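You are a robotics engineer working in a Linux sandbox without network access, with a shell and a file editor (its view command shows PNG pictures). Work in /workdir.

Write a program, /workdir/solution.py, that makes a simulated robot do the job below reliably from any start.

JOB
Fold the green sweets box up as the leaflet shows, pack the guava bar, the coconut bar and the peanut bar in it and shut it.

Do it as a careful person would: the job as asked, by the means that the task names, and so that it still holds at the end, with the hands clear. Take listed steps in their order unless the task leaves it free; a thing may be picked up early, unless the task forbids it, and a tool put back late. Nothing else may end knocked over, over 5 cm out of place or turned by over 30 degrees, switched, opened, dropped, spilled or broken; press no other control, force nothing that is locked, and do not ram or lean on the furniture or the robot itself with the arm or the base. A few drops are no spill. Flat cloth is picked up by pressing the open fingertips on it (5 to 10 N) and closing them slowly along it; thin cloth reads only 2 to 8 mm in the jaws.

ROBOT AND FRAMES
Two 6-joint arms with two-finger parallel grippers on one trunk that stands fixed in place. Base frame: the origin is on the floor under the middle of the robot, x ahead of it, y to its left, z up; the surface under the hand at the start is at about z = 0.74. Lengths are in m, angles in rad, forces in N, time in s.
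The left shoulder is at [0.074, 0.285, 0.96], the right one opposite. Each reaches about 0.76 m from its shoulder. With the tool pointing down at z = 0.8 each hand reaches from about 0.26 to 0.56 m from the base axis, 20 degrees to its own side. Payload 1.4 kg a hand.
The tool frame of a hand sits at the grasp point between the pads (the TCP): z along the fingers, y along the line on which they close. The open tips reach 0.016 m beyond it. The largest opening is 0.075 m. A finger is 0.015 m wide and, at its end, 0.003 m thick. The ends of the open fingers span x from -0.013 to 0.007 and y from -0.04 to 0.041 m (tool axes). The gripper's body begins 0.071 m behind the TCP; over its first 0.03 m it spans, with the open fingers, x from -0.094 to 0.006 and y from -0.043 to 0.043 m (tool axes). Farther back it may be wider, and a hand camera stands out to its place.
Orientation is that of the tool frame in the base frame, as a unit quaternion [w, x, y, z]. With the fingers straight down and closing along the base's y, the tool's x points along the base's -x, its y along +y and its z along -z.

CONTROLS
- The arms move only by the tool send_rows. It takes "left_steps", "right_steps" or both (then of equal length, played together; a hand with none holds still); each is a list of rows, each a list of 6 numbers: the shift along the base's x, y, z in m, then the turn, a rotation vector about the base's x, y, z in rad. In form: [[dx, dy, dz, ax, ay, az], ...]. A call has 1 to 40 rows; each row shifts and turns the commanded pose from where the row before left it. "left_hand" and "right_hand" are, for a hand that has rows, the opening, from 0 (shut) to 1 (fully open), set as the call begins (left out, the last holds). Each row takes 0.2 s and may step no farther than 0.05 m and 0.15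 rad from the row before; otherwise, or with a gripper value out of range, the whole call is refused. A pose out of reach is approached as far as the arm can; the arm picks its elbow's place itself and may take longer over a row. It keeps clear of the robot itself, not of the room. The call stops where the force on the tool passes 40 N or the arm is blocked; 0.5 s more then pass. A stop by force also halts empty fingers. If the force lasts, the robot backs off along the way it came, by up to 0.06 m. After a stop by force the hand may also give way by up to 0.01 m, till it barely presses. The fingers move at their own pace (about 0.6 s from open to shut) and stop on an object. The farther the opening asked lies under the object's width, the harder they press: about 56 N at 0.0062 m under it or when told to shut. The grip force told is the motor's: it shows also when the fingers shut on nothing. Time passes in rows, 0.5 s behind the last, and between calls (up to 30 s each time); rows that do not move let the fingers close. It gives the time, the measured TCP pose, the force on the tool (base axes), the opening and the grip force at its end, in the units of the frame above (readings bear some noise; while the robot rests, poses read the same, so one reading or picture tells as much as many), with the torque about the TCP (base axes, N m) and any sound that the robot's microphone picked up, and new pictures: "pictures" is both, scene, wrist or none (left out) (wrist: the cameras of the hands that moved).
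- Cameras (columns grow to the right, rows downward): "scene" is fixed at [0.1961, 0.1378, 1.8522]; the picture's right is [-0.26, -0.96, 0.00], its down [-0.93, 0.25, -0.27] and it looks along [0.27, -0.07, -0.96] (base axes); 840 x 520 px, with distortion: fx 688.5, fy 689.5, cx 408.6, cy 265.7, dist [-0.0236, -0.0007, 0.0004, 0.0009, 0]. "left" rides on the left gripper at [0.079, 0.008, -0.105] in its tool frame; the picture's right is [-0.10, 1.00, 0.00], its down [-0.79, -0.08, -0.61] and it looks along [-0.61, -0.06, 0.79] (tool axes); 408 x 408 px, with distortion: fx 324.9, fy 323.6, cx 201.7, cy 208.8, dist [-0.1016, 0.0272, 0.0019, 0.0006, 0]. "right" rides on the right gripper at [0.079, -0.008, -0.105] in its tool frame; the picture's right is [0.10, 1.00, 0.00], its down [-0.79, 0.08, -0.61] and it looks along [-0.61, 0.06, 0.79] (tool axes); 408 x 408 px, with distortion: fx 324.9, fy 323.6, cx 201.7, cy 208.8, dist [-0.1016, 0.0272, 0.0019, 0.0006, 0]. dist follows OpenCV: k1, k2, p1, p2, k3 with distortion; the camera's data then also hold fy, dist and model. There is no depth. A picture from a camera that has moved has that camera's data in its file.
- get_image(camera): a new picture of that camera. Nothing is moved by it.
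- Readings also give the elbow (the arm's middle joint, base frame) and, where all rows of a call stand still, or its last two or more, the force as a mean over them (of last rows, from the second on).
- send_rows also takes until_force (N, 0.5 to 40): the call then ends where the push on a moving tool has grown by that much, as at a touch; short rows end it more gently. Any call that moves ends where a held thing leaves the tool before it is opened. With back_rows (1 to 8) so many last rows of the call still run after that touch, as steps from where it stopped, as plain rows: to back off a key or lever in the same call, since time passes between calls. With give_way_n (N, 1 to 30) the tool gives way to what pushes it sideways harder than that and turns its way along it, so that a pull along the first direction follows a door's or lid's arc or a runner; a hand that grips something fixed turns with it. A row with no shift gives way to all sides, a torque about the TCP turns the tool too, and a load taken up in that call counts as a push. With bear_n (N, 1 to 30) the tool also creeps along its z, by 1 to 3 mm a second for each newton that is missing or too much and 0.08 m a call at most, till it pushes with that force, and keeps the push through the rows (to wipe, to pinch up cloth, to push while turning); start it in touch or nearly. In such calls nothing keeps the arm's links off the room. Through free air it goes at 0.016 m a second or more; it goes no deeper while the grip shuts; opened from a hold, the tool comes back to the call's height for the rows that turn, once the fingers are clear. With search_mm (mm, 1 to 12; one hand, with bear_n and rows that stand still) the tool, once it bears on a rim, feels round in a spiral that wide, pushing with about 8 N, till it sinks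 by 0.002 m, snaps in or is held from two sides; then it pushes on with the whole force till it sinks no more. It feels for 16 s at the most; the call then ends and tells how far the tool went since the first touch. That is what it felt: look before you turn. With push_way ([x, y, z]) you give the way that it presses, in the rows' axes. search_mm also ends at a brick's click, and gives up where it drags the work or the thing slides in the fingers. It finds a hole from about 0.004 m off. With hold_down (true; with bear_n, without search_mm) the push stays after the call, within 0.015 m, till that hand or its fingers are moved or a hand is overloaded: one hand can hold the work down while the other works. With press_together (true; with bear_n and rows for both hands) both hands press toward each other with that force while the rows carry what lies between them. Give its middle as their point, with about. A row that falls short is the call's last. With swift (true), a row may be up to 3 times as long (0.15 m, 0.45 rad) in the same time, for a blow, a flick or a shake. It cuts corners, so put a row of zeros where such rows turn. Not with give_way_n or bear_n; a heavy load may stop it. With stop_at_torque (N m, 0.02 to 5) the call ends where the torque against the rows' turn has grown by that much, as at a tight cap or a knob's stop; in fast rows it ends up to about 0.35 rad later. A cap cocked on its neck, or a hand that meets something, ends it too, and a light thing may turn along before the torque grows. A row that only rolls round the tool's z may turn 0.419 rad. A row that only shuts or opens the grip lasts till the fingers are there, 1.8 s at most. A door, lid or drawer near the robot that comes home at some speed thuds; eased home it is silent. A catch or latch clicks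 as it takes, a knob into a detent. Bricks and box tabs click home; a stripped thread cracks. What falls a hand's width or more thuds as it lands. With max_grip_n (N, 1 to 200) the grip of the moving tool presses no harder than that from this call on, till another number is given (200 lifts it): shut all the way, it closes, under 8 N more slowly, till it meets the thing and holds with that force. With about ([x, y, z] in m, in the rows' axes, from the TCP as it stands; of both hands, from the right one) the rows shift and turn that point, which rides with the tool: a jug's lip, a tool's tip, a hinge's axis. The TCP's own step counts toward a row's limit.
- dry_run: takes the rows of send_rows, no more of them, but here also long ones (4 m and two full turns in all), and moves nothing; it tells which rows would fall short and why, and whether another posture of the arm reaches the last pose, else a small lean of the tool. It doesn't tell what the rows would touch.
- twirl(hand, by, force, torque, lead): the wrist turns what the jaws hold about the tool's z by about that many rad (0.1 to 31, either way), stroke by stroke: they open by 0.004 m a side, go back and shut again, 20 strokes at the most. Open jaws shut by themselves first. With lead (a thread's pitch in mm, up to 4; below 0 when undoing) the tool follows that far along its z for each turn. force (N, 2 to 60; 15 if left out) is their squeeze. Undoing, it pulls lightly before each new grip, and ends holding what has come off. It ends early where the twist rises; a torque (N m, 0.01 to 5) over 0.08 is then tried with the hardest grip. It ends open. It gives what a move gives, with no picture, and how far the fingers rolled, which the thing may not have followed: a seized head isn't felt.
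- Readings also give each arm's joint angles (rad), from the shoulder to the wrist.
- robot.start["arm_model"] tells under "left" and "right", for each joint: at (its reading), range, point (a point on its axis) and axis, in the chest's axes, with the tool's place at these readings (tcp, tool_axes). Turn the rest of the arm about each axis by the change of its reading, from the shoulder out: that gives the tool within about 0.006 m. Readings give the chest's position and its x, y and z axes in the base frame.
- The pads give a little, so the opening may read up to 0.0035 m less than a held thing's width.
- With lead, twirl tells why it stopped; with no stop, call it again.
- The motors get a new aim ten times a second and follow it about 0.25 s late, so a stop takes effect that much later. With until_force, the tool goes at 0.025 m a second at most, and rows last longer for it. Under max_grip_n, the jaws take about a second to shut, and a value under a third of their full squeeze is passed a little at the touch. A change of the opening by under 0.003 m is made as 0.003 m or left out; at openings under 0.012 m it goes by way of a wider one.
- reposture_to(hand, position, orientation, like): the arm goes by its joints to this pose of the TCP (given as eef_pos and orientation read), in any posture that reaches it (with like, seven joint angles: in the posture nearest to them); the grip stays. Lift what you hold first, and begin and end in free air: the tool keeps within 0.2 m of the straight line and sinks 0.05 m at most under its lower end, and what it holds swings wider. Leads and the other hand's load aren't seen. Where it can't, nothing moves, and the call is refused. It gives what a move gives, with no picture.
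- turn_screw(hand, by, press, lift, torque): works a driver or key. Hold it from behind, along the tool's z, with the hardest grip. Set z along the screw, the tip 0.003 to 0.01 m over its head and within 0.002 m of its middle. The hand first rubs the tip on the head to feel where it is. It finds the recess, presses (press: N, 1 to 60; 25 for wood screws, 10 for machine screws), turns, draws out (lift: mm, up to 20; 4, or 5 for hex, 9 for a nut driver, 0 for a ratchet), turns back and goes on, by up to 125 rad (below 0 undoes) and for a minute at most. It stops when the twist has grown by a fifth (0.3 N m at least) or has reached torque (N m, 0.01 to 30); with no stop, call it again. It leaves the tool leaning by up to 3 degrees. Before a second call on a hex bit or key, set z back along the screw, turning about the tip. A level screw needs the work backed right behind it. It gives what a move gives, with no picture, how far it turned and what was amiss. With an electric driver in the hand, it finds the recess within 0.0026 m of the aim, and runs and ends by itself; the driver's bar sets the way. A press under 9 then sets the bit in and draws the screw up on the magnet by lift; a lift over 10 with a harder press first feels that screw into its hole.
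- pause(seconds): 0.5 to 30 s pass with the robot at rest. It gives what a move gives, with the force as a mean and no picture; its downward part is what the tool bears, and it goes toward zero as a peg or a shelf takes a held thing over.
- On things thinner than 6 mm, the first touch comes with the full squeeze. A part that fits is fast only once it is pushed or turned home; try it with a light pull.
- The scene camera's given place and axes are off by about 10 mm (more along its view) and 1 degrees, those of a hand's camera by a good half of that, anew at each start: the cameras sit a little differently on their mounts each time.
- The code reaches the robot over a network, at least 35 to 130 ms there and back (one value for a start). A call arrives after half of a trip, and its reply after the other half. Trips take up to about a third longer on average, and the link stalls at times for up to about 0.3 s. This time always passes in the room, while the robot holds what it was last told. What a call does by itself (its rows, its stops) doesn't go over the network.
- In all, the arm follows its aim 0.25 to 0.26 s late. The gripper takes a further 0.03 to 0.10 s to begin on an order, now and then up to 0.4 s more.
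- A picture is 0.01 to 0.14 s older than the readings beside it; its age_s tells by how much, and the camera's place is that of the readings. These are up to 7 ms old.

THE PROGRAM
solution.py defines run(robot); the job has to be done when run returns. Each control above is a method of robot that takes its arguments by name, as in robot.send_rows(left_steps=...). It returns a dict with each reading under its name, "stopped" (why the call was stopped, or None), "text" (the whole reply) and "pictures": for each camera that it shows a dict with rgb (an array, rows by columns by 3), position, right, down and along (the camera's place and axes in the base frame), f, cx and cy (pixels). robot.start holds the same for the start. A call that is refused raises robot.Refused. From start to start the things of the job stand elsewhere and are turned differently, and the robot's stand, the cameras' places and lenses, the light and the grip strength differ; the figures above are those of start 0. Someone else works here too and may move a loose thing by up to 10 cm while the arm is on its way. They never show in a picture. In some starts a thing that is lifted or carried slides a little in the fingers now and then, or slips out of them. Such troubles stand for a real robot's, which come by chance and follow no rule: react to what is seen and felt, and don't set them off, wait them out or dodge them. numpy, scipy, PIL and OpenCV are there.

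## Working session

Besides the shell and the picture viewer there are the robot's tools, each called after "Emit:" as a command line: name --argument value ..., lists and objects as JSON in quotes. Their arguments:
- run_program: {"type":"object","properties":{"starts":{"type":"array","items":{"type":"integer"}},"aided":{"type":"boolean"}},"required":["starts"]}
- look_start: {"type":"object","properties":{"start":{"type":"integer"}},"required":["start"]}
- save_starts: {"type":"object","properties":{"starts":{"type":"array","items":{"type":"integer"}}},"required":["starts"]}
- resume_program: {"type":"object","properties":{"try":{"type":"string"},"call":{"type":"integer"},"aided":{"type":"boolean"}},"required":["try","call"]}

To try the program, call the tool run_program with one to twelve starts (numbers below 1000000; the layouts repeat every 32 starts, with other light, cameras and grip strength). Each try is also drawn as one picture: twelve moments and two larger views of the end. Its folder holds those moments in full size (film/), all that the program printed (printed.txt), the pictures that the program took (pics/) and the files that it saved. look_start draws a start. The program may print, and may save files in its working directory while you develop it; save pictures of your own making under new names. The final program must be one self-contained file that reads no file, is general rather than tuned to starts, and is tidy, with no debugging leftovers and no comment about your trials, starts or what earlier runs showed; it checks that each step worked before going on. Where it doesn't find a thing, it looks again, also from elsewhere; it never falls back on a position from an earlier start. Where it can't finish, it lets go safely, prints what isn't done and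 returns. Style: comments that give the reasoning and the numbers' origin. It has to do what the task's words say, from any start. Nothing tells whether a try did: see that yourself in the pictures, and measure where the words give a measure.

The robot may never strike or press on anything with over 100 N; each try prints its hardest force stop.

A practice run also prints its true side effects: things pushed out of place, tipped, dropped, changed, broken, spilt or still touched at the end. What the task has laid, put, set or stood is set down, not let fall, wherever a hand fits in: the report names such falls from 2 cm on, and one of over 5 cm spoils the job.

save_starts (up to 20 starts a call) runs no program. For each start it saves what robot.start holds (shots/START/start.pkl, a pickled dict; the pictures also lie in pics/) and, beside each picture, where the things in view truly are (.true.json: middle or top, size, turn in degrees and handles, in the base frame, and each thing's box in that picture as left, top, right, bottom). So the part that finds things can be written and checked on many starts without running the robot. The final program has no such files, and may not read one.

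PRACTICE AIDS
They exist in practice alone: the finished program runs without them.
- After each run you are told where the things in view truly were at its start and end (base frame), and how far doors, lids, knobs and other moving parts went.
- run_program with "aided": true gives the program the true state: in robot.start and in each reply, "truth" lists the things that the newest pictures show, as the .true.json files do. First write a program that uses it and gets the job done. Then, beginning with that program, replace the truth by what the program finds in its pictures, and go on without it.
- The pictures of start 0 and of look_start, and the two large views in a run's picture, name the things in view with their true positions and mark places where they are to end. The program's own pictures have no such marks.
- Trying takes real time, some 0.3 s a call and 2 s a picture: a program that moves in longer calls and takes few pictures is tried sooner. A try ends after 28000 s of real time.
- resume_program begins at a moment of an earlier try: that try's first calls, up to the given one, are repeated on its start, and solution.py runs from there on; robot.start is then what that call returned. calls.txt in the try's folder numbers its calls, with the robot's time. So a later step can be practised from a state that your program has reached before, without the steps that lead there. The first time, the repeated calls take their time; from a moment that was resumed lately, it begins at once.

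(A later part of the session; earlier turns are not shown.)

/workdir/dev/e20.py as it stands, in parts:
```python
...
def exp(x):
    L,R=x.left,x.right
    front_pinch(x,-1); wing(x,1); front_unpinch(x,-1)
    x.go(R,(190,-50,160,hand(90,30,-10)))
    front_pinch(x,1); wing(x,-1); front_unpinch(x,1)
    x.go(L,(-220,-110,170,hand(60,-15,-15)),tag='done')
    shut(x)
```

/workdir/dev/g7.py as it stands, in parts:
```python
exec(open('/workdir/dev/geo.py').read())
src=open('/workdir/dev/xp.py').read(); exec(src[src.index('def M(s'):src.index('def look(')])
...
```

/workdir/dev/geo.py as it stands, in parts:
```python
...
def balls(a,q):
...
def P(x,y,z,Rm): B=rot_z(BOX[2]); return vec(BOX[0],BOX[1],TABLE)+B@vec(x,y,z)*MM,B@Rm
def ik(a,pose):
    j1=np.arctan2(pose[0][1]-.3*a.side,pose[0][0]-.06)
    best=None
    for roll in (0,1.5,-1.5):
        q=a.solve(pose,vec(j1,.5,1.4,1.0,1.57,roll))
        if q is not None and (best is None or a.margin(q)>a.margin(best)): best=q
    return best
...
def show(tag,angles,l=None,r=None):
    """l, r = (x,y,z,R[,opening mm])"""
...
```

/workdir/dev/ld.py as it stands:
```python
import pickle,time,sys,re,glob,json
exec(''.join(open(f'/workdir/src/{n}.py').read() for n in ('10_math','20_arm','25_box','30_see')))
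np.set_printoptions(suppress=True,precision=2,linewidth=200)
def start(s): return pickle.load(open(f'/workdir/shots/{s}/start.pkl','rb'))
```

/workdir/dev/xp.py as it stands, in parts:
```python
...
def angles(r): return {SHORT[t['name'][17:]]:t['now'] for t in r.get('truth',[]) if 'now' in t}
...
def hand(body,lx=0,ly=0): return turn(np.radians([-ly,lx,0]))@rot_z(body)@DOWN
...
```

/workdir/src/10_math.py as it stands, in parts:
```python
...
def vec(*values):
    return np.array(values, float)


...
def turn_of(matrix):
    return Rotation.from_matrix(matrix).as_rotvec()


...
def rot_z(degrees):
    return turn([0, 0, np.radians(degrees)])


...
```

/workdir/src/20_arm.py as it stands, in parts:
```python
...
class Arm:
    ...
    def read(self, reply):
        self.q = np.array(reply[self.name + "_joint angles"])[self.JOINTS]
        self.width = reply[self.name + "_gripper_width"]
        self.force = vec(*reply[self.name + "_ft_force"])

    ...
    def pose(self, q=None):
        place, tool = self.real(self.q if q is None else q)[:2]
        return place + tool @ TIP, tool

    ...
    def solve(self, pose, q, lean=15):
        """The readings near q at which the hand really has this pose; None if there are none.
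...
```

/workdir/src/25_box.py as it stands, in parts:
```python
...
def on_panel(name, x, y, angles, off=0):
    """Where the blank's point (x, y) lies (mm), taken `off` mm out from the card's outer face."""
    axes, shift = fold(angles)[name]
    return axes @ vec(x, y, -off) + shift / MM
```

View /workdir/v/m.png

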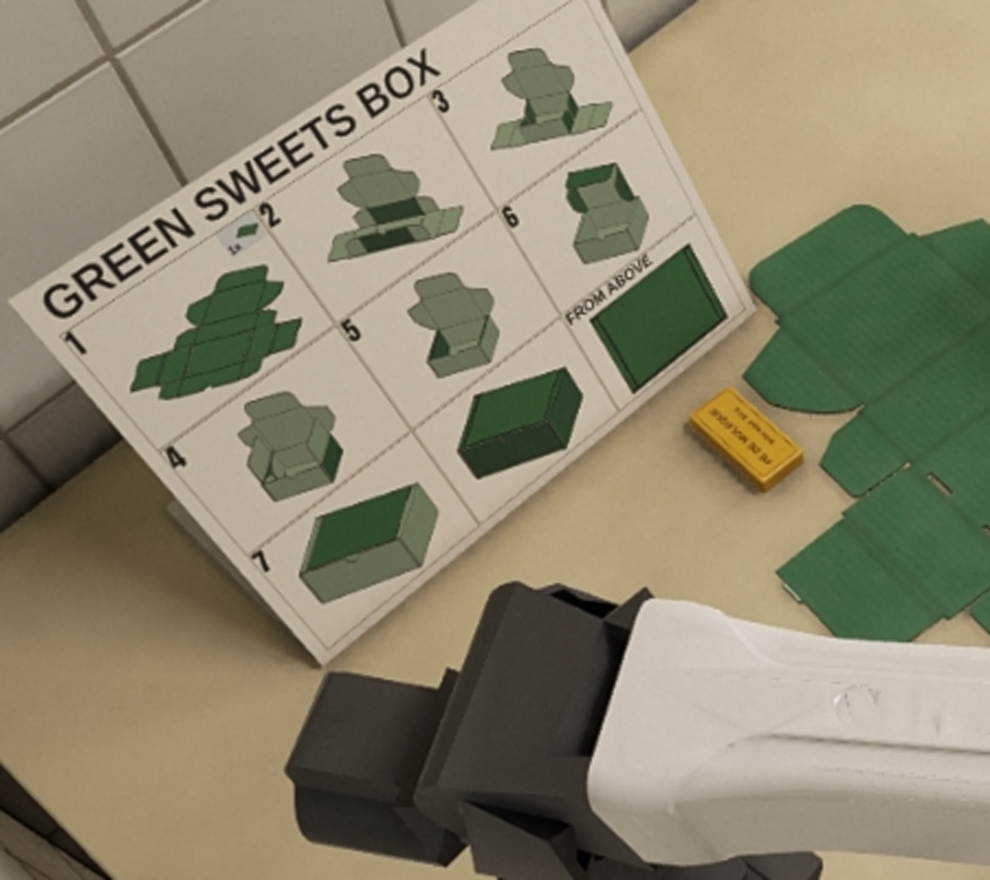

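```bash
cd /workdir; cat > dev/g8.py <<'E'
exec(open('/workdir/dev/geo.py').read())
np.set_printoptions(suppress=True,precision=2)
print(L.limits.T)
def err(a,pose):
    j1=np.arctan2(pose[0][1]-.3*a.side,pose[0][0]-.06); best=99
    for roll in (0,1.5,-1.5):
        q=a.solve(pose,vec(j1,.5,1.4,1.0,1.57,roll),lean=40)
        if q is not None: best=min(best,np.degrees(np.linalg.norm(turn_of(a.pose(q)[1]@pose[1].T))))
    return round(best)
for a,x,y,yaw in ((L,.66,.29,-75),(L,.65,.16,-88),(L,.61,.25,-141),(L,.59,.34,-29),(L,.59,.25,51),(R,.6,-.36,-114),(L,.24,.18,176),(L,.27,.22,150),(L,.29,.05,-112),(L,.29,.03,-142),(L,.30,.31,-119),(R,.28,-.31,89),(R,.27,-.38,171),(L,.51,.46,69),(L,.72,.3,90),(L,.72,.3,0)):
    out=[]
    for d in (0,180):
        for lean in (28,10,-15):
            H=rot_z(yaw+d)@hand(0,-lean,0)
            out.append('%2d/%2d'%(err(a,(vec(x,y,.745),H)),err(a,(vec(x,y,.80),H))))
    print(a.name[0],x,y,'%4d'%yaw,*out)
U={'front':88,'back':84,'tuck':19}
for t in np.linspace(0,1,5):
    BOX=list(vec(.38,.02,-183)*(1-t)+vec(.42,-.02,-90)*t)
    for lx in (15,25,35):
        show(f'{BOX[2]:.0f} {lx}',U,r=(20,-57,44,hand(180,lx,0),3))
        q=ik(R,P(20,-57,44,hand(180,lx,0))); n,b=balls(R,q); pts=np.array([P(*on_panel('tuck',x_,286,U),np.eye(3))[0] for x_ in (-48,0,48)]+[P(*on_panel('lid',x_,y_,U),np.eye(3))[0] for x_ in (-72,0,72,126) for y_ in (200,229)])
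        d=np.linalg.norm(b[:,None,:3]-pts,axis=2).min(1)-b[:,3]; print('     ',n[d.argmin()],round(d.min()*1000),'cam',b[n.index('cam'),:3])
E
python dev/g8.py
```

```text
[[-2.58 -1.54  0.03 -1.54  0.03 -2.06]
 [ 3.02  2.06  3.05  1.54  3.11  2.06]]
l 0.66 0.29  -75 99/99 99/99 99/99 99/99 99/99 99/99
l 0.65 0.16  -88 99/99 99/99 99/99 99/99 99/99 99/99
l 0.61 0.25 -141 99/29 99/21 14/14  0/ 0 99/99 99/99
l 0.59 0.34  -29  0/ 0  0/99 99/99 36/37 29/29 24/24
l 0.59 0.25   51  0/ 0  0/99 99/99 16/18  8/ 8  1/ 1
r 0.6 -0.36 -114 99/10 99/ 4  0/ 0  0/ 0 99/99 99/99
l 0.24 0.18  176 34/34 24/24 12/12  0/ 0  0/ 0  0/ 0
l 0.27 0.22  150 99/99 39/39 29/29  0/ 0  0/ 0  0/ 0
l 0.29 0.05 -112  0/ 0  0/ 0  0/ 0  9/ 9  0/ 0  0/ 0
l 0.29 0.03 -142  0/ 0  0/ 0  0/ 0  0/ 0  0/ 0  0/ 0
l 0.3 0.31 -119 14/14  4/ 4  0/ 0  0/ 0  0/ 0  0/ 0
r 0.28 -0.31   89  0/ 0  0/ 0  0/ 0  0/ 0  0/ 0  0/ 0
r 0.27 -0.38  171 99/99 38/38 27/27  0/ 0  0/ 0  0/ 0
l 0.51 0.46   69  0/ 0  0/ 0  4/ 6 21/21 14/14  7/ 7
l 0.72 0.3   90 99/99 99/99 99/99 99/99 99/99 99/99
l 0.72 0.3    0 99/99 99/99 99/99 99/99 99/99 99/99
-183 15: R m0.67j4 fin/front-1 tip/front-1
      fore 77 cam [0.25 0.08 0.88]
-183 25: R m0.86j4 fin/front-1 tip/front-1
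      fore 82 cam [0.24 0.08 0.86]
-183 35: R m1.01j5 fin/front-1 tip/front-1
      j4 82 cam [0.22 0.08 0.84]
-160 15: R m0.85j4 fin/front-1 tip/front-1
      body 87 cam [0.25 0.01 0.88]
-160 25: R m1.12j4 fin/front-1 tip/front-1
      j4 83 cam [0.23 0.   0.86]
-160 35: R m1.18j3 fin/front-1 tip/front-1
      j4 86 cam [0.22 0.   0.84]
-136 15: R m0.97j4 fin/front-1 tip/front-1
      body 87 cam [ 0.27 -0.06  0.88]
-136 25: R m1.19j3 fin/front-1 tip/front-1
      body 88 cam [ 0.26 -0.07  0.86]
-136 35: R m0.97j3 fin/front-1 tip/front-1
      j5 87 cam [ 0.25 -0.07  0.84]
-113 15: R m1.00j4 fin/front-1 tip/front-1
      j5 60 cam [ 0.31 -0.11  0.88]
-113 25: R m1.10j3 fin/front-1 tip/front-1
      j5 60 cam [ 0.31 -0.13  0.86]
-113 35: R m0.90j3 fin/front-1 tip/front-1
      j5 62 cam [ 0.3  -0.14  0.84]
-90 15: R m0.94j4 fin/front-1 tip/front-1
      j5 34 cam [ 0.37 -0.15  0.88]
-90 25: R m1.11j4 fin/front-1 tip/front-1
      j5 33 cam [ 0.37 -0.17  0.86]
-90 35: R m1.01j3 fin/front-1 tip/front-1
      j5 29 cam [ 0.37 -0.18  0.84]
```

```bash
cd /workdir; mkdir -p old; cp -r src old/src; cp -r dev old/dev; rm src/*.py
cat > src/10_math.py <<'E'
import cv2
import numpy as np
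from scipy import ndimage
from scipy.optimize import least_squares
from scipy.spatial.transform import Rotation

TABLE = 740.0                       # height of the table's top, from the task's sheet
UP = np.array([0.0, 0.0, 1.0])
DOWN = np.diag([-1.0, 1.0, -1.0])   # the tool with its fingers down, closing along y


class Trouble(Exception):
    """A step did not work."""


# ---------------------------------------------------------------- small geometry

def vec(*values):
    return np.array(values, float)


def length(v):
    return np.sqrt((v * v).sum(-1))


def unit(v):
    return v / (length(v)[..., None] + 1e-12)


def cross(a, b):
    return np.stack([a[..., 1] * b[..., 2] - a[..., 2] * b[..., 1],
                     a[..., 2] * b[..., 0] - a[..., 0] * b[..., 2],
                     a[..., 0] * b[..., 1] - a[..., 1] * b[..., 0]], -1)


def turn(rotvec):
    return cv2.Rodrigues(np.asarray(rotvec, float))[0]


def turn_of(matrix):
    return Rotation.from_matrix(matrix).as_rotvec()


def rot_x(degrees):
    return turn([np.radians(degrees), 0, 0])


def rot_z(degrees):
    return turn([0, 0, np.radians(degrees)])


def heading(v):
    return np.degrees(np.arctan2(v[1], v[0]))


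def wrap(degrees):
    return (degrees + 180) % 360 - 180


def hand(body, lean_x=0, lean_y=0):
    """Tool axes with the fingers down and the wrist leaning toward +x and +y by so many degrees.

    Each finger is a fin with one straight edge. Its slanted edge and the gripper's body point toward
    the heading `body`; the camera is on the other side and looks that way.
    """
    return turn(np.radians([-lean_y, lean_x, 0])) @ rot_z(body) @ DOWN


def hand_angles(axes):
    """The arguments of `hand` that give these tool axes."""
    back = -axes[:, 2]
    lean = unit(back[:2]) * np.degrees(np.arccos(np.clip(back[2], -1, 1)))
    return vec(heading(-(turn(np.radians([lean[1], -lean[0], 0])) @ axes)[:, 0]), *lean)


E
cat > src/20_arm.py <<'E'
# ---------------------------------------------------------------- the arms

def picture_camera(picture):
    """The place and axes that the robot tells for a picture's camera."""
    axes = np.array([picture["right"], picture["down"], picture["along"]]).T
    return vec(*picture["position"]) * 1000 - TABLE * UP, Rotation.from_matrix(axes).as_matrix()


class Arm:
    """One arm's kinematics, with the errors between its motors' readings and its real pose.

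    A pose is (middle between the fingertips, tool axes). Calibration fills in `errors`.
    """

    JOINTS = [0, 1, 3, 4, 5, 6]     # the third of the seven readings is no joint on this robot
    FRICTION = vec(4, 14, 10, 6, 9, 8) / 1000       # rad by which a joint trails its command in free air
    STIFFNESS = vec(80, 80, 80, 10, 10, 10) * 1000  # N mm per rad, from pressing on the table
    SAG = vec(0, 2, 1, 12, 6, 0) / 1000             # rad per N m by which the links give beyond the motors
    SPARE = 0.07                                    # rad kept from each joint's end, to lead and press with
    TIP = 16                                        # from the TCP to the fingertips

    def __init__(self, name, start):
        model, chest = start["arm_model"][name], vec(*start["chest position"])
        self.name = name
        self.side = 1 if name == "left" else -1     # the sign of its shoulder's y
        self.zero = np.array(model["at"])[self.JOINTS]
        self.limits = np.array(model["range"])[self.JOINTS].T + [[self.SPARE], [-self.SPARE]]
        self.points = (np.array(model["point"])[self.JOINTS] + chest) * 1000 - TABLE * UP
        self.axes = unit(np.array(model["axis"])[self.JOINTS])
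        self.skew = cross(np.eye(3), self.axes[:, None])
        self.tool = Rotation.from_matrix(np.array(model["tool_axes"]).T).as_matrix()
        self.tip = (np.array(model["tcp"]) + chest) * 1000 - TABLE * UP + self.tool[:, 2] * self.TIP
        self.errors = np.zeros((3, 6))              # the camera's shift and turn; the joints' offsets; their sag
        self.table_colour = None                    # as this arm's camera sees it
        self.read(start)
        self.forget_command()
        place, tool = self.chain(self.q)[:2]
        camera = picture_camera(start["pictures"][name])
        self.bracket = tool.T @ (camera[0] - place), tool.T @ camera[1]

    def read(self, reply):
        self.q = np.array(reply[self.name + "_joint angles"])[self.JOINTS]
        self.width = reply[self.name + "_gripper_width"] * 1000
        self.grip = reply[self.name + "_grip_force"]

    def forget_command(self):
        self.command = self.q.copy()                # what the motors were last told
        self.goal = self.q.copy()                   # where they were meant to get by that
        self.lead = np.zeros(6)                     # the share of the command that beats friction
        self.bias = np.zeros(6)                     # the share that takes out a miss that was measured
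        self.push = np.zeros(6)                     # the force and torque that the fingertips are to exert

    def chain(self, q):
        """Fingertips, tool axes, and each joint's point and axis of an ideal arm; q may be a stack."""
        angle = (q - self.zero)[..., None, None]
        steps = np.eye(3) + np.sin(angle) * self.skew + (1 - np.cos(angle)) * (self.skew @ self.skew)
        rotation, shift, points, axes = np.broadcast_to(np.eye(3), (*q.shape[:-1], 3, 3)), 0, [], []
        for j in range(6):
            points.append(rotation @ self.points[j] + shift)
            axes.append(rotation @ self.axes[j])
            rotation = rotation @ steps[..., j, :, :]
            shift = points[j] - rotation @ self.points[j]
        return rotation @ self.tip + shift, rotation @ self.tool, np.stack(points, -2), np.stack(axes, -2)

    def weight(self, q):
        """Torque (N m) of the arm's own weight at each joint, from rough link masses (kg)."""
        place, tool, points, axes = self.chain(q)
        masses = vec(0, 1.2, 1.0, 0.4, 0.35, 0.6)[:, None]
        middles = points.copy()
        middles[..., 1:3, :] = (points[..., 1:3, :] + points[..., 2:4, :]) / 2
        middles[..., 3:5, :] = points[..., 4:6, :]
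        middles[..., 5, :] = place + tool @ vec(-44, 0, -116)
        beyond = np.triu(np.ones((6, 6)))
        lever = beyond @ (masses * middles) - beyond @ masses * points
        return (cross(lever, -9.81 * UP) * axes).sum(-1) / 1000

    def real(self, q):
        return self.chain(q + self.errors[1] + (self.SAG + self.errors[2]) * self.weight(q))

    def pose(self, q=None):
        return self.real(self.q if q is None else q)[:2]

    def mount(self):
        """The camera's place and axes in the tool's frame, from the fingertips."""
        return self.bracket[0] + self.errors[0, :3], turn(self.errors[0, 3:]) @ self.bracket[1]

    def camera(self, q):
        (place, tool), (shift, axes) = self.pose(q), self.mount()
        return place + tool @ shift, tool @ axes

    def jacobian(self, q):
        place, tool, points, axes = self.real(q)
        return place, tool, np.vstack([cross(axes, place - points).T, axes.T])

    def solve(self, pose, q=None, give=15):
        """The readings near q at which the hand really has this pose; None if there are none.

        Where a joint comes to its end, the fingertips still go to their place, and the hand may be
        turned by up to `give` degrees from what was asked.
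        """
        if q is None:
            plane = heading(pose[0] - self.points[0])
            q = vec(np.radians(plane), 0.5, 1.4, 1.0, 1.57, np.radians(plane - hand_angles(pose[1])[0]))
        low, high = self.limits
        weights = vec(1, 1, 1, 25, 25, 25)
        q = np.clip(q, low, high)
        for _ in range(30):
            place, tool, jacobian = self.jacobian(q)
            miss = np.r_[pose[0] - place, turn_of(pose[1] @ tool.T)]
            free = np.ones(6, bool)
            for _ in range(3):
                part = jacobian * weights[:, None] * free
                step = np.linalg.solve(part.T @ part + np.eye(6), part.T @ (miss * weights))
                stuck = ((q <= low) & (step < 0)) | ((q >= high) & (step > 0))
                if not stuck.any():
                    break
                free &= ~stuck
            size = np.abs(step).max()
            q = np.clip(q + step * min(1, 0.4 / (size + 1e-9)), low, high)
            if size < 0.002:
                return q if length(miss[:3]) < 3 and np.degrees(length(miss[3:])) < give + 0.3 else None
        return None

    def margin(self, q):
        """How far the tightest joint is from where it may go (rad)."""
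        return np.minimum(q - self.limits[0], self.limits[1] - q).min()


E
cat > src/25_box.py <<'E'
# ---------------------------------------------------------------- the box

CARD = 3.0                          # the card's thickness; the creases bend about its middle
LEFT, RIGHT = -1, 1                 # the box's sides, as signs of its x
SIDES = (RIGHT, LEFT)


def make_panels():
    """Each panel's parent, a point of its crease, the way out from there, and its outline when flat.

    The box's frame: origin under the middle of the floor panel, y toward the lid, z up. The sizes were
    measured in hand-camera pictures of the flat blank.
    """
    def mirrored(half):
        return half + [(-x, y) for x, y in half[::-1]]

    panels = {
        "floor": (None, (0, 0), (0, 1), mirrored([(83.2, -56.6), (83.2, 56.6)])),
        "front": ("floor", (0, -56.6), (0, -1),
                  mirrored([(5.4, -109.9), (9.6, -114), (11, -119.4), (79.8, -119.4), (79.8, -56.6)])),
        "back": ("floor", (0, 56.6), (0, 1), mirrored([(79.8, 56.6), (79.8, 119.4)])),
        "lid": ("back", (0, 119.4), (0, 1), mirrored([(72.1, 119.4), (72.1, 229.1)])),
        "tuck": ("lid", (0, 229.1), (0, 1),
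                 mirrored([(67.3, 229.1), (67.3, 268.5), (64.4, 275.4), (60.2, 280.8), (54.5, 284.3), (48, 286.3)]))}
    ear = [(79.8, 59), (131, 59), (132.5, 63), (132.5, 101.6), (107.5, 115.6), (79.8, 117.3)]
    wing = [(72.1, 121.9), (73.9, 121.9), (88.9, 127), (102, 136.6), (116.4, 153.8), (126, 169.2), (126, 203.9),
            (72.1, 222.9)]
    for side in SIDES:
        for name, parent, crease, outline in (
                ("front ear", "front", 79.8, [(x, -y) for x, y in ear[::-1]]),
                ("back ear", "back", 79.8, ear),
                ("wing", "lid", 72.1, wing),
                ("outer", "floor", 83.2, [(83.2, -57.9), (146.3, -57.9), (146.3, 57.9), (83.2, 57.9)]),
                ("top", ("outer", side), 146.3, [(146.3, -57.9), (152.9, -53.8), (152.9, 53.8), (146.3, 57.9)]),
                ("inner", ("top", side), 152.9, [(152.9, -53.8), (214.6, -50.7), (214.6, 50.7), (152.9, 53.8)])):
            panels[name, side] = (parent, (side * crease, 0), (side, 0), [(side * x, y) for x, y in outline[::side]])
    return {name: (parent, vec(*crease, CARD / 2), vec(*out, 0), np.array([(x, y, CARD / 2) for x, y in outline]))
            for name, (parent, crease, out, outline) in panels.items()}


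PANELS = make_panels()
NAMES = list(PANELS)
CREASES = NAMES[1:]                 # a crease has the name of the panel that swings on it


def hangs_on(name, crease):
    return name is not None and (name == crease or hangs_on(PANELS[name][0], crease))


HANGS = np.array([[hangs_on(name, crease) for crease in CREASES] for name in NAMES])


def draw_plan():
    """The flat blank at two pixels a millimetre: each panel's number, and -1 beside the card."""
    plan = np.full((1200, 1200), -1, np.int8)
    for number, name in enumerate(NAMES):
        cv2.fillPoly(plan, [np.rint(PANELS[name][3][:, :2] * 2 + 600).astype(np.int32)], number)
    return plan


PLAN = draw_plan()


def panel_at(points):
    cells = np.clip(points[..., :2] * 2 + 600.5, 0, 1199).astype(int)
    return PLAN[cells[..., 1], cells[..., 0]]


def edge_points():
    """Points every 4 mm round each panel: their place, the edge's direction, their panel, and if it is cut.

    A crease is listed once for either way that it may face.
    """
    found = []
    for number, name in enumerate(NAMES):
        outline = PANELS[name][3]
        for a, b in zip(outline, np.roll(outline, -1, 0)):
            along = unit(b - a)
            for distance in np.arange(3, length(b - a) - 2, 4):
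                point = a + along * distance
                beyond = panel_at(point + cross(along, UP) * 1.2)
                neighbour = NAMES[beyond] if beyond >= 0 else "air"
                if neighbour == PANELS[name][0]:
                    found += [(point, along, number, False), (point, -along, number, False)]
                elif neighbour == "air" or PANELS[neighbour][0] != name:
                    found.append((point, along, number, True))
    return [np.array(column) for column in zip(*found)]


def face_points():
    """Points every 14 mm all over the blank, and their panels."""
    grid = np.mgrid[-210:211:14, -112:287:14, 0:1].reshape(3, -1).T + UP * CARD / 2
    return grid[panel_at(grid) >= 0], panel_at(grid)[panel_at(grid) >= 0]


EDGES = edge_points()
FACES = face_points()


def fold(angles):
    """For creases bent by these angles (degrees), the panels' turns and shifts from their flat places."""
    turns, shifts = [np.eye(3)], [np.zeros(3)]
    for name in CREASES:
        parent, crease, out, _ = PANELS[name]
        bend = turn(cross(out, UP) * np.radians(angles.get(name, 0)))
        turns.append(turns[NAMES.index(parent)] @ bend)
        shifts.append(shifts[NAMES.index(parent)] + turns[NAMES.index(parent)] @ crease - turns[-1] @ crease)
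    return np.array(turns), np.array(shifts)


def on_panel(name, x, y, angles, off=0):
    """Where the blank's point (x, y) lies, taken `off` out from the card's outer face, and the way inward."""
    turns, shifts = fold(angles)
    number = NAMES.index(name)
    return turns[number] @ vec(x, y, -off) + shifts[number], turns[number] @ UP


class Box:
    """Where the box lies and how its creases are bent."""

    def __init__(self, x, y, yaw, angles=()):
        self.place, self.axes = vec(x, y, 0), rot_z(yaw)
        self.angles = {name: 0.0 for name in CREASES} | dict(angles)

    @property
    def spot(self):
        return vec(*self.place[:2], heading(self.axes[:, 0]))

    def bent(self, angles):
        """A copy, lying level, with some creases bent otherwise."""
        return Box(*self.spot, self.angles | angles)

    def panels(self):
        """The panels' turns and shifts from the flat blank to the robot's frame."""
        turns, shifts = fold(self.angles)
        return self.axes @ turns, shifts @ self.axes.T + self.place

    def faces(self):
        turns, shifts = self.panels()
        return np.einsum("nij,nj->ni", turns[FACES[1]], FACES[0]) + shifts[FACES[1]]

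    def depths(self, eye, rays):
        """How far along each ray each panel lies; infinite where the ray passes it by."""
        turns, shifts = self.panels()
        eyes, ways = np.einsum("pji,pj->pi", turns, eye - shifts)[:, None], rays @ turns
        depth = (CARD / 2 - eyes[..., 2]) / (ways[..., 2] + 1e-9)
        hit = panel_at(eyes + ways * depth[..., None]) == np.arange(len(NAMES))[:, None]
        return np.where(hit & (depth > 0), depth, np.inf)

    def borders(self, eye):
        """Where green borders on something else as seen from `eye`: points, ways outward, panels.

        That is so along the box's outline, and along its cut edges, which are brown.
        """
        flat, along, panel, cut = EDGES
        turns, shifts = (part[panel] for part in self.panels())
        points = np.einsum("nij,nj->ni", turns, flat) + shifts
        along, face = np.einsum("nij,nj->ni", turns, along), turns[..., 2]
        distance = length(points - eye)
        rays = (points - eye) / distance[:, None]
        facing = -(rays * face).sum(1)
        out = unit(cross(rays, along)) * np.where(cut, np.sign(facing), 1)[:, None]
        points = points + np.where(cut[:, None], face * np.sign(facing)[:, None], out) * CARD / 2
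        depths = self.depths(eye, unit(points + out * 2 - eye))
        depths[panel[cut], cut] = np.inf
        behind = depths.min(0) - distance
        shows_cut = cut & (-(rays * cross(along, face)).sum(1) * CARD > distance / 180)    # two pixels wide
        seen = (np.isinf(behind) | (shows_cut & (behind > 6))) & (~cut | (np.abs(facing) > 0.15))
        return points[seen], out[seen], panel[seen]


E
cat > src/30_see.py <<'E'
# ---------------------------------------------------------------- seeing the box

class View:
    """A hand camera's picture, with the arm's readings of that moment."""

    def __init__(self, arm, picture):
        self.arm, self.q, self.picture = arm, arm.q.copy(), picture

    @property
    def camera(self):
        return self.arm.camera(self.q)

    def project(self, points, camera=None):
        """The pixels of points; far outside the picture for points that are out of view."""
        place, axes = camera or self.camera
        local, lens = (points - place) @ axes, self.picture
        x, y = (local[..., i] / np.maximum(local[..., 2], 1) for i in (0, 1))
        k1, k2, p1, p2, k3 = lens["dist"]
        r = np.minimum(x * x + y * y, 2.0)
        gain = 1 + r * (k1 + r * (k2 + r * k3))
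        u = lens["f"] * (x * gain + 2 * p1 * x * y + p2 * (r + 2 * x * x)) + lens["cx"]
        v = lens["fy"] * (y * gain + p1 * (r + 2 * y * y) + 2 * p2 * x * y) + lens["cy"]
        return np.stack([u, v], -1)

    def colours(self):
        """The picture with the table's colour as white, which takes out the camera's cast and brightness."""
        return cv2.GaussianBlur(self.picture["rgb"] / self.arm.table_colour, (0, 0), 0.6)

    def layers(self):
        """Per pixel: green less red; the same as a share, which shade does not change; 1 if it shows anything.

        Wide dark patches show nothing: they are the grippers.
        """
        colours = self.colours()
        red, green = colours[..., 0], colours[..., 1]
        share = (green - red) / (green + red + 0.06)
        dark = ((colours.max(2) < 0.5) & (share < GREEN)).astype(np.uint8)
        dark = cv2.dilate(cv2.morphologyEx(dark, cv2.MORPH_OPEN, np.ones((7, 7))), np.ones((3, 3)))
        return np.dstack([green - red, share, 1 - dark])


GREEN = 0.2                         # the card's share of green over red is about 0.4, the table's 0


def sample(image, pixels):
    pixels = np.clip(pixels, -1e4, 1e4).astype(np.float32)
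    return cv2.remap(image, pixels[..., 0], pixels[..., 1], cv2.INTER_LINEAR)


def table_colour(views):
    """The table's colour: it fills most of the pictures' upper part, above the fingers."""
    rgb = np.array([view.picture["rgb"][:160:4, ::4] for view in views], np.float32).reshape(-1, 3)
    return np.median(rgb[(rgb[:, 0] > 0.9 * rgb[:, 1]) & (rgb[:, 0] < 1.35 * rgb[:, 1])], axis=0)


def match_borders(view, layers, camera, box, reach):
    """Look across each border that the box should show for the end of the green, within `reach` pixels.

    Returns points, ways outward, panels, pixels per mm, and how many pixels outward the border is seen
    (NaN where it is missing).
    """
    points, out, panel = box.borders(camera[0])
    pixels = view.project(points, camera)
    across = view.project(points + out, camera) - pixels
    shown = (sample(layers, pixels[None] + unit(across) * vec(-3, 3)[:, None, None])[..., 2] > 0.99).all(0)
    points, out, panel, pixels, across = (part[shown] for part in (points, out, panel, pixels, across))
    if not shown.any():
        return points, out, panel, np.zeros(0), np.zeros(0)
    steps = np.arange(-reach - 3, reach + 3.1, 0.5)
    excess, share, shows = sample(layers, pixels[:, None] + unit(across)[:, None] * steps[:, None]).transpose(2, 0, 1)
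    inside, outside = share[:, :-12], np.minimum(share[:, 9:-3], share[:, 12:])
    slope = -ndimage.gaussian_filter1d(excess, 1.2, axis=1, order=1)
    before, peak, after = slope[:, 5:-7], slope[:, 6:-6], slope[:, 7:-5]
    edge = ((inside > GREEN) & (outside < 0.6 * inside) & (shows[:, 12:] > 0.99)
            & (peak >= np.maximum(before, after)) & (peak > 0.002))
    score = np.where(edge, peak * np.exp(-2 * (steps[6:-6] / reach) ** 2), 0)
    best = np.arange(len(points)), score.argmax(1)
    fine = 0.25 * (before - after)[best] / ((before - 2 * peak + after)[best] - 1e-9)
    return points, out, panel, length(across), np.where(edge[best], steps[6:-6][best[1]] + fine, np.nan)


def fit_box(views, box, doubts, slack=1.0, reaches=(20, 14, 10, 7, 5, 4, 3, 3)):
    """Move and bend the box till its borders lie on those in the pictures.

    doubts: by how many degrees each crease may be off. Play in the joints shifts each camera by about
    1.5 mm and 0.3 degrees, times `slack`; with no slack the box may instead hover and tilt freely.
    Returns the box, the share of its borders that is seen, their count, and the covariance of its pose.
    """
    box, cameras = box.bent({}), [view.camera for view in views]
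    layers = [view.layers() for view in views]
    spread = np.r_[(30, 30, 1.5, 0.015, 0.015, 0.2) if slack else (40, 40, 40, 0.1, 0.1, 0.2),
                   np.radians([doubts.get(name, 0) for name in CREASES]),
                   np.tile([1.5, 1.5, 1.5, 0.005, 0.005, 0.005], len(views)) * slack] + 1e-6
    total = np.zeros(len(spread))
    for reach in reaches:
        turns, shifts = (part[1:] for part in box.panels())
        pivots = np.einsum("pij,pj->pi", turns, [PANELS[name][1] for name in CREASES]) + shifts
        hinges = np.einsum("pij,pj->pi", turns, [cross(PANELS[name][2], UP) for name in CREASES])
        rows, misses = [], []
        for i, view in enumerate(views):
            points, out, panel, scale, miss = match_borders(view, layers[i], cameras[i], box, reach)
            row = np.zeros((len(points), len(spread)))
            row[:, :6] = np.hstack([out, cross(points - box.place, out)])
            row[:, 6:22] = (cross(hinges, points[:, None] - pivots) * out[:, None]).sum(2) * HANGS[panel]
            row[:, 22 + 6 * i:28 + 6 * i] = -np.hstack([out, cross(points - cameras[i][0], out)])
            rows.append(row * scale[:, None] * spread)
            misses.append(miss)
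        rows, misses = np.vstack(rows), np.concatenate(misses)
        found = ~np.isnan(misses)
        rows, misses = rows[found], misses[found]
        step = np.zeros(len(spread))
        for _ in range(3):
            # Neighbouring points err alike, so each counts as if it were 1.5 pixels off.
            weights = 1 / 1.5 ** 2 / (1 + ((misses - rows @ step) / (reach / 3)) ** 2)
            normal = rows.T * weights @ rows + np.eye(len(spread))
            step = np.linalg.solve(normal, rows.T @ (weights * misses) - total)
        total += step
        step = step * spread
        box.place, box.axes = box.place + step[:3], turn(step[3:6]) @ box.axes
        box.angles = {name: box.angles[name] + change for name, change in zip(CREASES, np.degrees(step[6:22]))}
        cameras = [(place + move[:3], turn(move[3:]) @ axes)
                   for (place, axes), move in zip(cameras, step[22:].reshape(-1, 6))]
    seen = (np.abs(misses) < 1.5).sum()
    return box, seen / max(1, len(found)), seen, (np.linalg.inv(normal) * np.outer(spread, spread))[:6, :6], cameras


E
cat > dev/ld.py <<'E'
import pickle,time,sys,re,glob,json,os
exec(''.join(open(f).read() for f in sorted(glob.glob('/workdir/src/[1-8]*.py'))))
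np.set_printoptions(suppress=True,precision=1,linewidth=200)
def start(s): return pickle.load(open(f'/workdir/shots/{s}/start.pkl','rb'))
LONG={'front wall':'front','back wall':'back','lid':'lid','tuck flap':'tuck'}
for s_,n_ in ((1,'right'),(-1,'left')):
    LONG|={f'{n_} outer wall':('outer',s_),f'{n_} wall top':('top',s_),f'{n_} inner wall':('inner',s_),f'{n_} front ear':('front ear',s_),f'{n_} back ear':('back ear',s_),f'{n_} lid wing':('wing',s_)}
def short(k): return k[0].upper() if isinstance(k,str) else ('R' if k[1]>0 else 'L')+''.join(w[0] for w in k[0].split()).upper()
def true_angles(r): return {LONG[t['name'][17:]]:t['now'] for t in r.get('truth',[]) if 'now' in t}
def true_spot(r,name='green sweets box'):
    for t in r.get('truth',[]):
        if t['name']==name: return vec(t['centre'][0]*1000,t['centre'][1]*1000,t['yaw'])
def fmt(A,lim=1.5): return ' '.join(f'{short(k)}{v:.0f}' for k,v in A.items() if abs(v)>lim)
def overlay(view,box,camera=None,zoom=2,reach=3):
    camera=camera or view.camera
    im=cv2.resize(view.picture['rgb'][...,::-1],None,fx=zoom,fy=zoom,interpolation=cv2.INTER_CUBIC).copy()
    pts,out,panel,sc,miss=match_borders(view,view.layers(),camera,box,reach)
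    for p,m in zip(view.project(pts,camera),miss):
        cv2.circle(im,tuple(np.rint((p+.5)*zoom-.5).astype(int)),1,(255,255,0) if abs(m)<1.5 else (0,0,255),-1)
    return im
def sheet(ims,cols,out='/workdir/v/m.png'):
    ims=list(ims); ims+=[np.zeros_like(ims[0])]*(-len(ims)%cols)
    cv2.imwrite(out,np.vstack([np.hstack(ims[i:i+cols]) for i in range(0,len(ims),cols)]))
E
cat > dev/t1.py <<'E'
exec(open('/workdir/dev/ld.py').read())
CAL={'left': [[0.00307, -0.00193, 0.00551, 0.00195, -0.00199, -0.00017], [-0.02595, -0.01773, 0.00622, -0.01842, -0.02099, 0.03461], [-0.0, 0.00171, 8e-05, 0.01587, 0.00846, 0.0]], 'right': [[-0.00686, -0.00245, 0.00265, 0.00121, 0.00501, -0.00306], [0.02453, -0.02658, 0.01492, -0.06748, 0.03598, -0.00296], [0.0, 0.0014, -0.0008, 0.01266, 0.00374, -0.0]]}
S=start(15); arms=[Arm(h,S) for h in ('left','right')]
L4=pickle.load(open('runs/004_start15/log.pkl','rb'))
for a in arms:
    a.errors=np.array(CAL[a.name]); a.errors[0,:3]*=1000; a.errors[2]-=a.SAG
    a.table_colour=table_colour([View(a,r['pictures'][a.name]) for r in L4 if a.name in r.get('pictures',{})]); print(a.table_colour)
def seen(t):
    a,b=vec(458,-19,-160),vec(467,-14,-158.74); d=b[2]-a[2]
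    return vec(*(b[:2]+rot_z(d)[:2,:2]@(t[:2]-a[:2])),t[2]+d)
ims=[]
for run,calls in [(s.split(':')[0],s.split(':')[1]) for s in sys.argv[1:]]:
    log=pickle.load(open(f'runs/{run}_start15/log.pkl','rb')); A={}; spot=None
    if calls=='?': print([(i+1,len(r['pictures'])) for i,r in enumerate(log) if r.get('pictures')]); continue
    for i,r in enumerate(log):
        A|=true_angles(r); t=true_spot(r); spot=spot if t is None else seen(t)
        if str(i+1) in calls.split(','):
            views=[]
            for a in arms:
                a.read(r)
                if a.name in r['pictures']: views.append(View(a,r['pictures'][a.name]))
            rng=np.random.default_rng(i); t0=time.time()
            g=Box(*(spot+[5,-5,2]),{k:v+(rng.normal()*4 if abs(v)>10 and k[0] not in ('outer','top','inner') else 0) for k,v in A.items()})
            b,share,n,cov,cams=fit_box(views,g,{k:(8 if abs(A.get(k,0))>10 else 2) for k in CREASES})
            print(run,i+1,'%.2f'%share,n,b.spot-spot,'z%.1f'%b.place[2],fmt({k:b.angles[k]-A.get(k,0) for k in CREASES}),'|',fmt(A),'%.2fs'%(time.time()-t0))
            ims+=[overlay(v,b,c) for v,c in zip(views,cams)]
if ims: sheet(ims,2)
E
python dev/t1.py 029:? 030:? 031:? 033:? 035:? 045:?
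```

```text
[191. 186. 154.]
[212. 208. 175.]
[(48, 2), (49, 2), (51, 1), (57, 1), (61, 1), (68, 1), (73, 3), (77, 2), (78, 2), (79, 2), (82, 2), (83, 2), (84, 2), (88, 3)]
[(97, 1), (99, 1), (105, 1), (108, 2), (110, 2), (111, 2), (112, 2), (113, 2), (114, 2), (115, 2), (116, 2), (117, 2), (118, 2), (119, 2), (121, 2), (122, 2)]
[]
[(93, 1), (96, 1), (97, 1), (98, 1), (99, 2), (100, 2), (101, 2), (102, 2), (103, 2), (104, 2), (105, 2), (106, 2), (107, 2), (108, 3), (109, 2), (111, 2), (112, 2)]
[(97, 1), (101, 2), (102, 2), (103, 2), (106, 2), (107, 2), (108, 2), (111, 2), (112, 2), (116, 2), (117, 2), (121, 1), (122, 1), (123, 1), (125, 2), (126, 2), (127, 2), (128, 2), (129, 2), (130, 2), (131, 2), (132, 3), (133, 2), (135, 2), (136, 2)]
[(241, 1), (246, 2), (247, 2), (249, 2), (251, 2), (252, 2), (255, 1), (263, 1), (267, 2), (268, 2), (270, 2), (272, 2), (273, 2), (276, 1), (277, 1), (281, 1), (282, 1), (283, 1), (284, 1), (285, 1), (286, 1), (287, 1), (288, 1), (289, 1), (290, 1), (291, 1), (293, 3)]
```

```bash
cd /workdir; ls; ls src dev old old/src; wc -l src/*.py dev/*.py old/src/*.py
```

```text
dev
geo0.py
old
pics
runs
shots
solution.py
src
start0
v
dev:
ba0.py
base.py
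bk.py
cal0.py
cal1.py
col0.py
dry.py
e1.py
e10.py
e11.py
e12.py
e13.py
e14.py
e15.py
e16.py
e17.py
e18.py
e19.py
e2.py
e20.py
e3.py
e4.py
e5.py
e6.py
e7.py
e8.py
e9.py
fit0.py
fr0.py
g1.py
g2.py
g3.py
g4.py
g5.py
g6.py
g7.py
g8.py
geo.py
hand.py
kin.py
ld.py
mini.py
mk.sh
mont.py
real.py
rect0.py
st0.py
st1.py
t1.py
tcal.py
tip0.py
tip1.py
top.py
ts.py
xp.py

old:
dev
src

old/src:
10_math.py
20_arm.py
25_box.py
30_see.py
40_move.py

src:
10_math.py
20_arm.py
25_box.py
30_see.py
    75 src/10_math.py
   128 src/20_arm.py
   171 src/25_box.py
   126 src/30_see.py
    43 dev/ba0.py
    10 dev/base.py
    35 dev/bk.py
    10 dev/cal0.py
    33 dev/cal1.py
    38 dev/col0.py
    14 dev/dry.py
    36 dev/e1.py
    36 dev/e10.py
    19 dev/e11.py
    13 dev/e12.py
    17 dev/e13.py
    14 dev/e14.py
    18 dev/e15.py
    11 dev/e16.py
    12 dev/e17.py
    10 dev/e18.py
    27 dev/e19.py
    12 dev/e2.py
     8 dev/e20.py
    22 dev/e3.py
    36 dev/e4.py
    23 dev/e5.py
    17 dev/e6.py
    24 dev/e7.py
    18 dev/e8.py
    26 dev/e9.py
    67 dev/fit0.py
    10 dev/fr0.py
    12 dev/g1.py
    21 dev/g2.py
    12 dev/g3.py
     8 dev/g4.py
     8 dev/g5.py
    16 dev/g6.py
    12 dev/g7.py
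    23 dev/g8.py
    49 dev/geo.py
    54 dev/hand.py
    25 dev/kin.py
    23 dev/ld.py
    20 dev/mini.py
    13 dev/mont.py
    22 dev/real.py
    27 dev/rect0.py
    13 dev/st0.py
    12 dev/st1.py
    27 dev/t1.py
    19 dev/tcal.py
    28 dev/tip0.py
    10 dev/tip1.py
    14 dev/top.py
     6 dev/ts.py
   308 dev/xp.py
    62 old/src/10_math.py
   115 old/src/20_arm.py
    61 old/src/25_box.py
   170 old/src/30_see.py
    90 old/src/40_move.py
  2439 total
```

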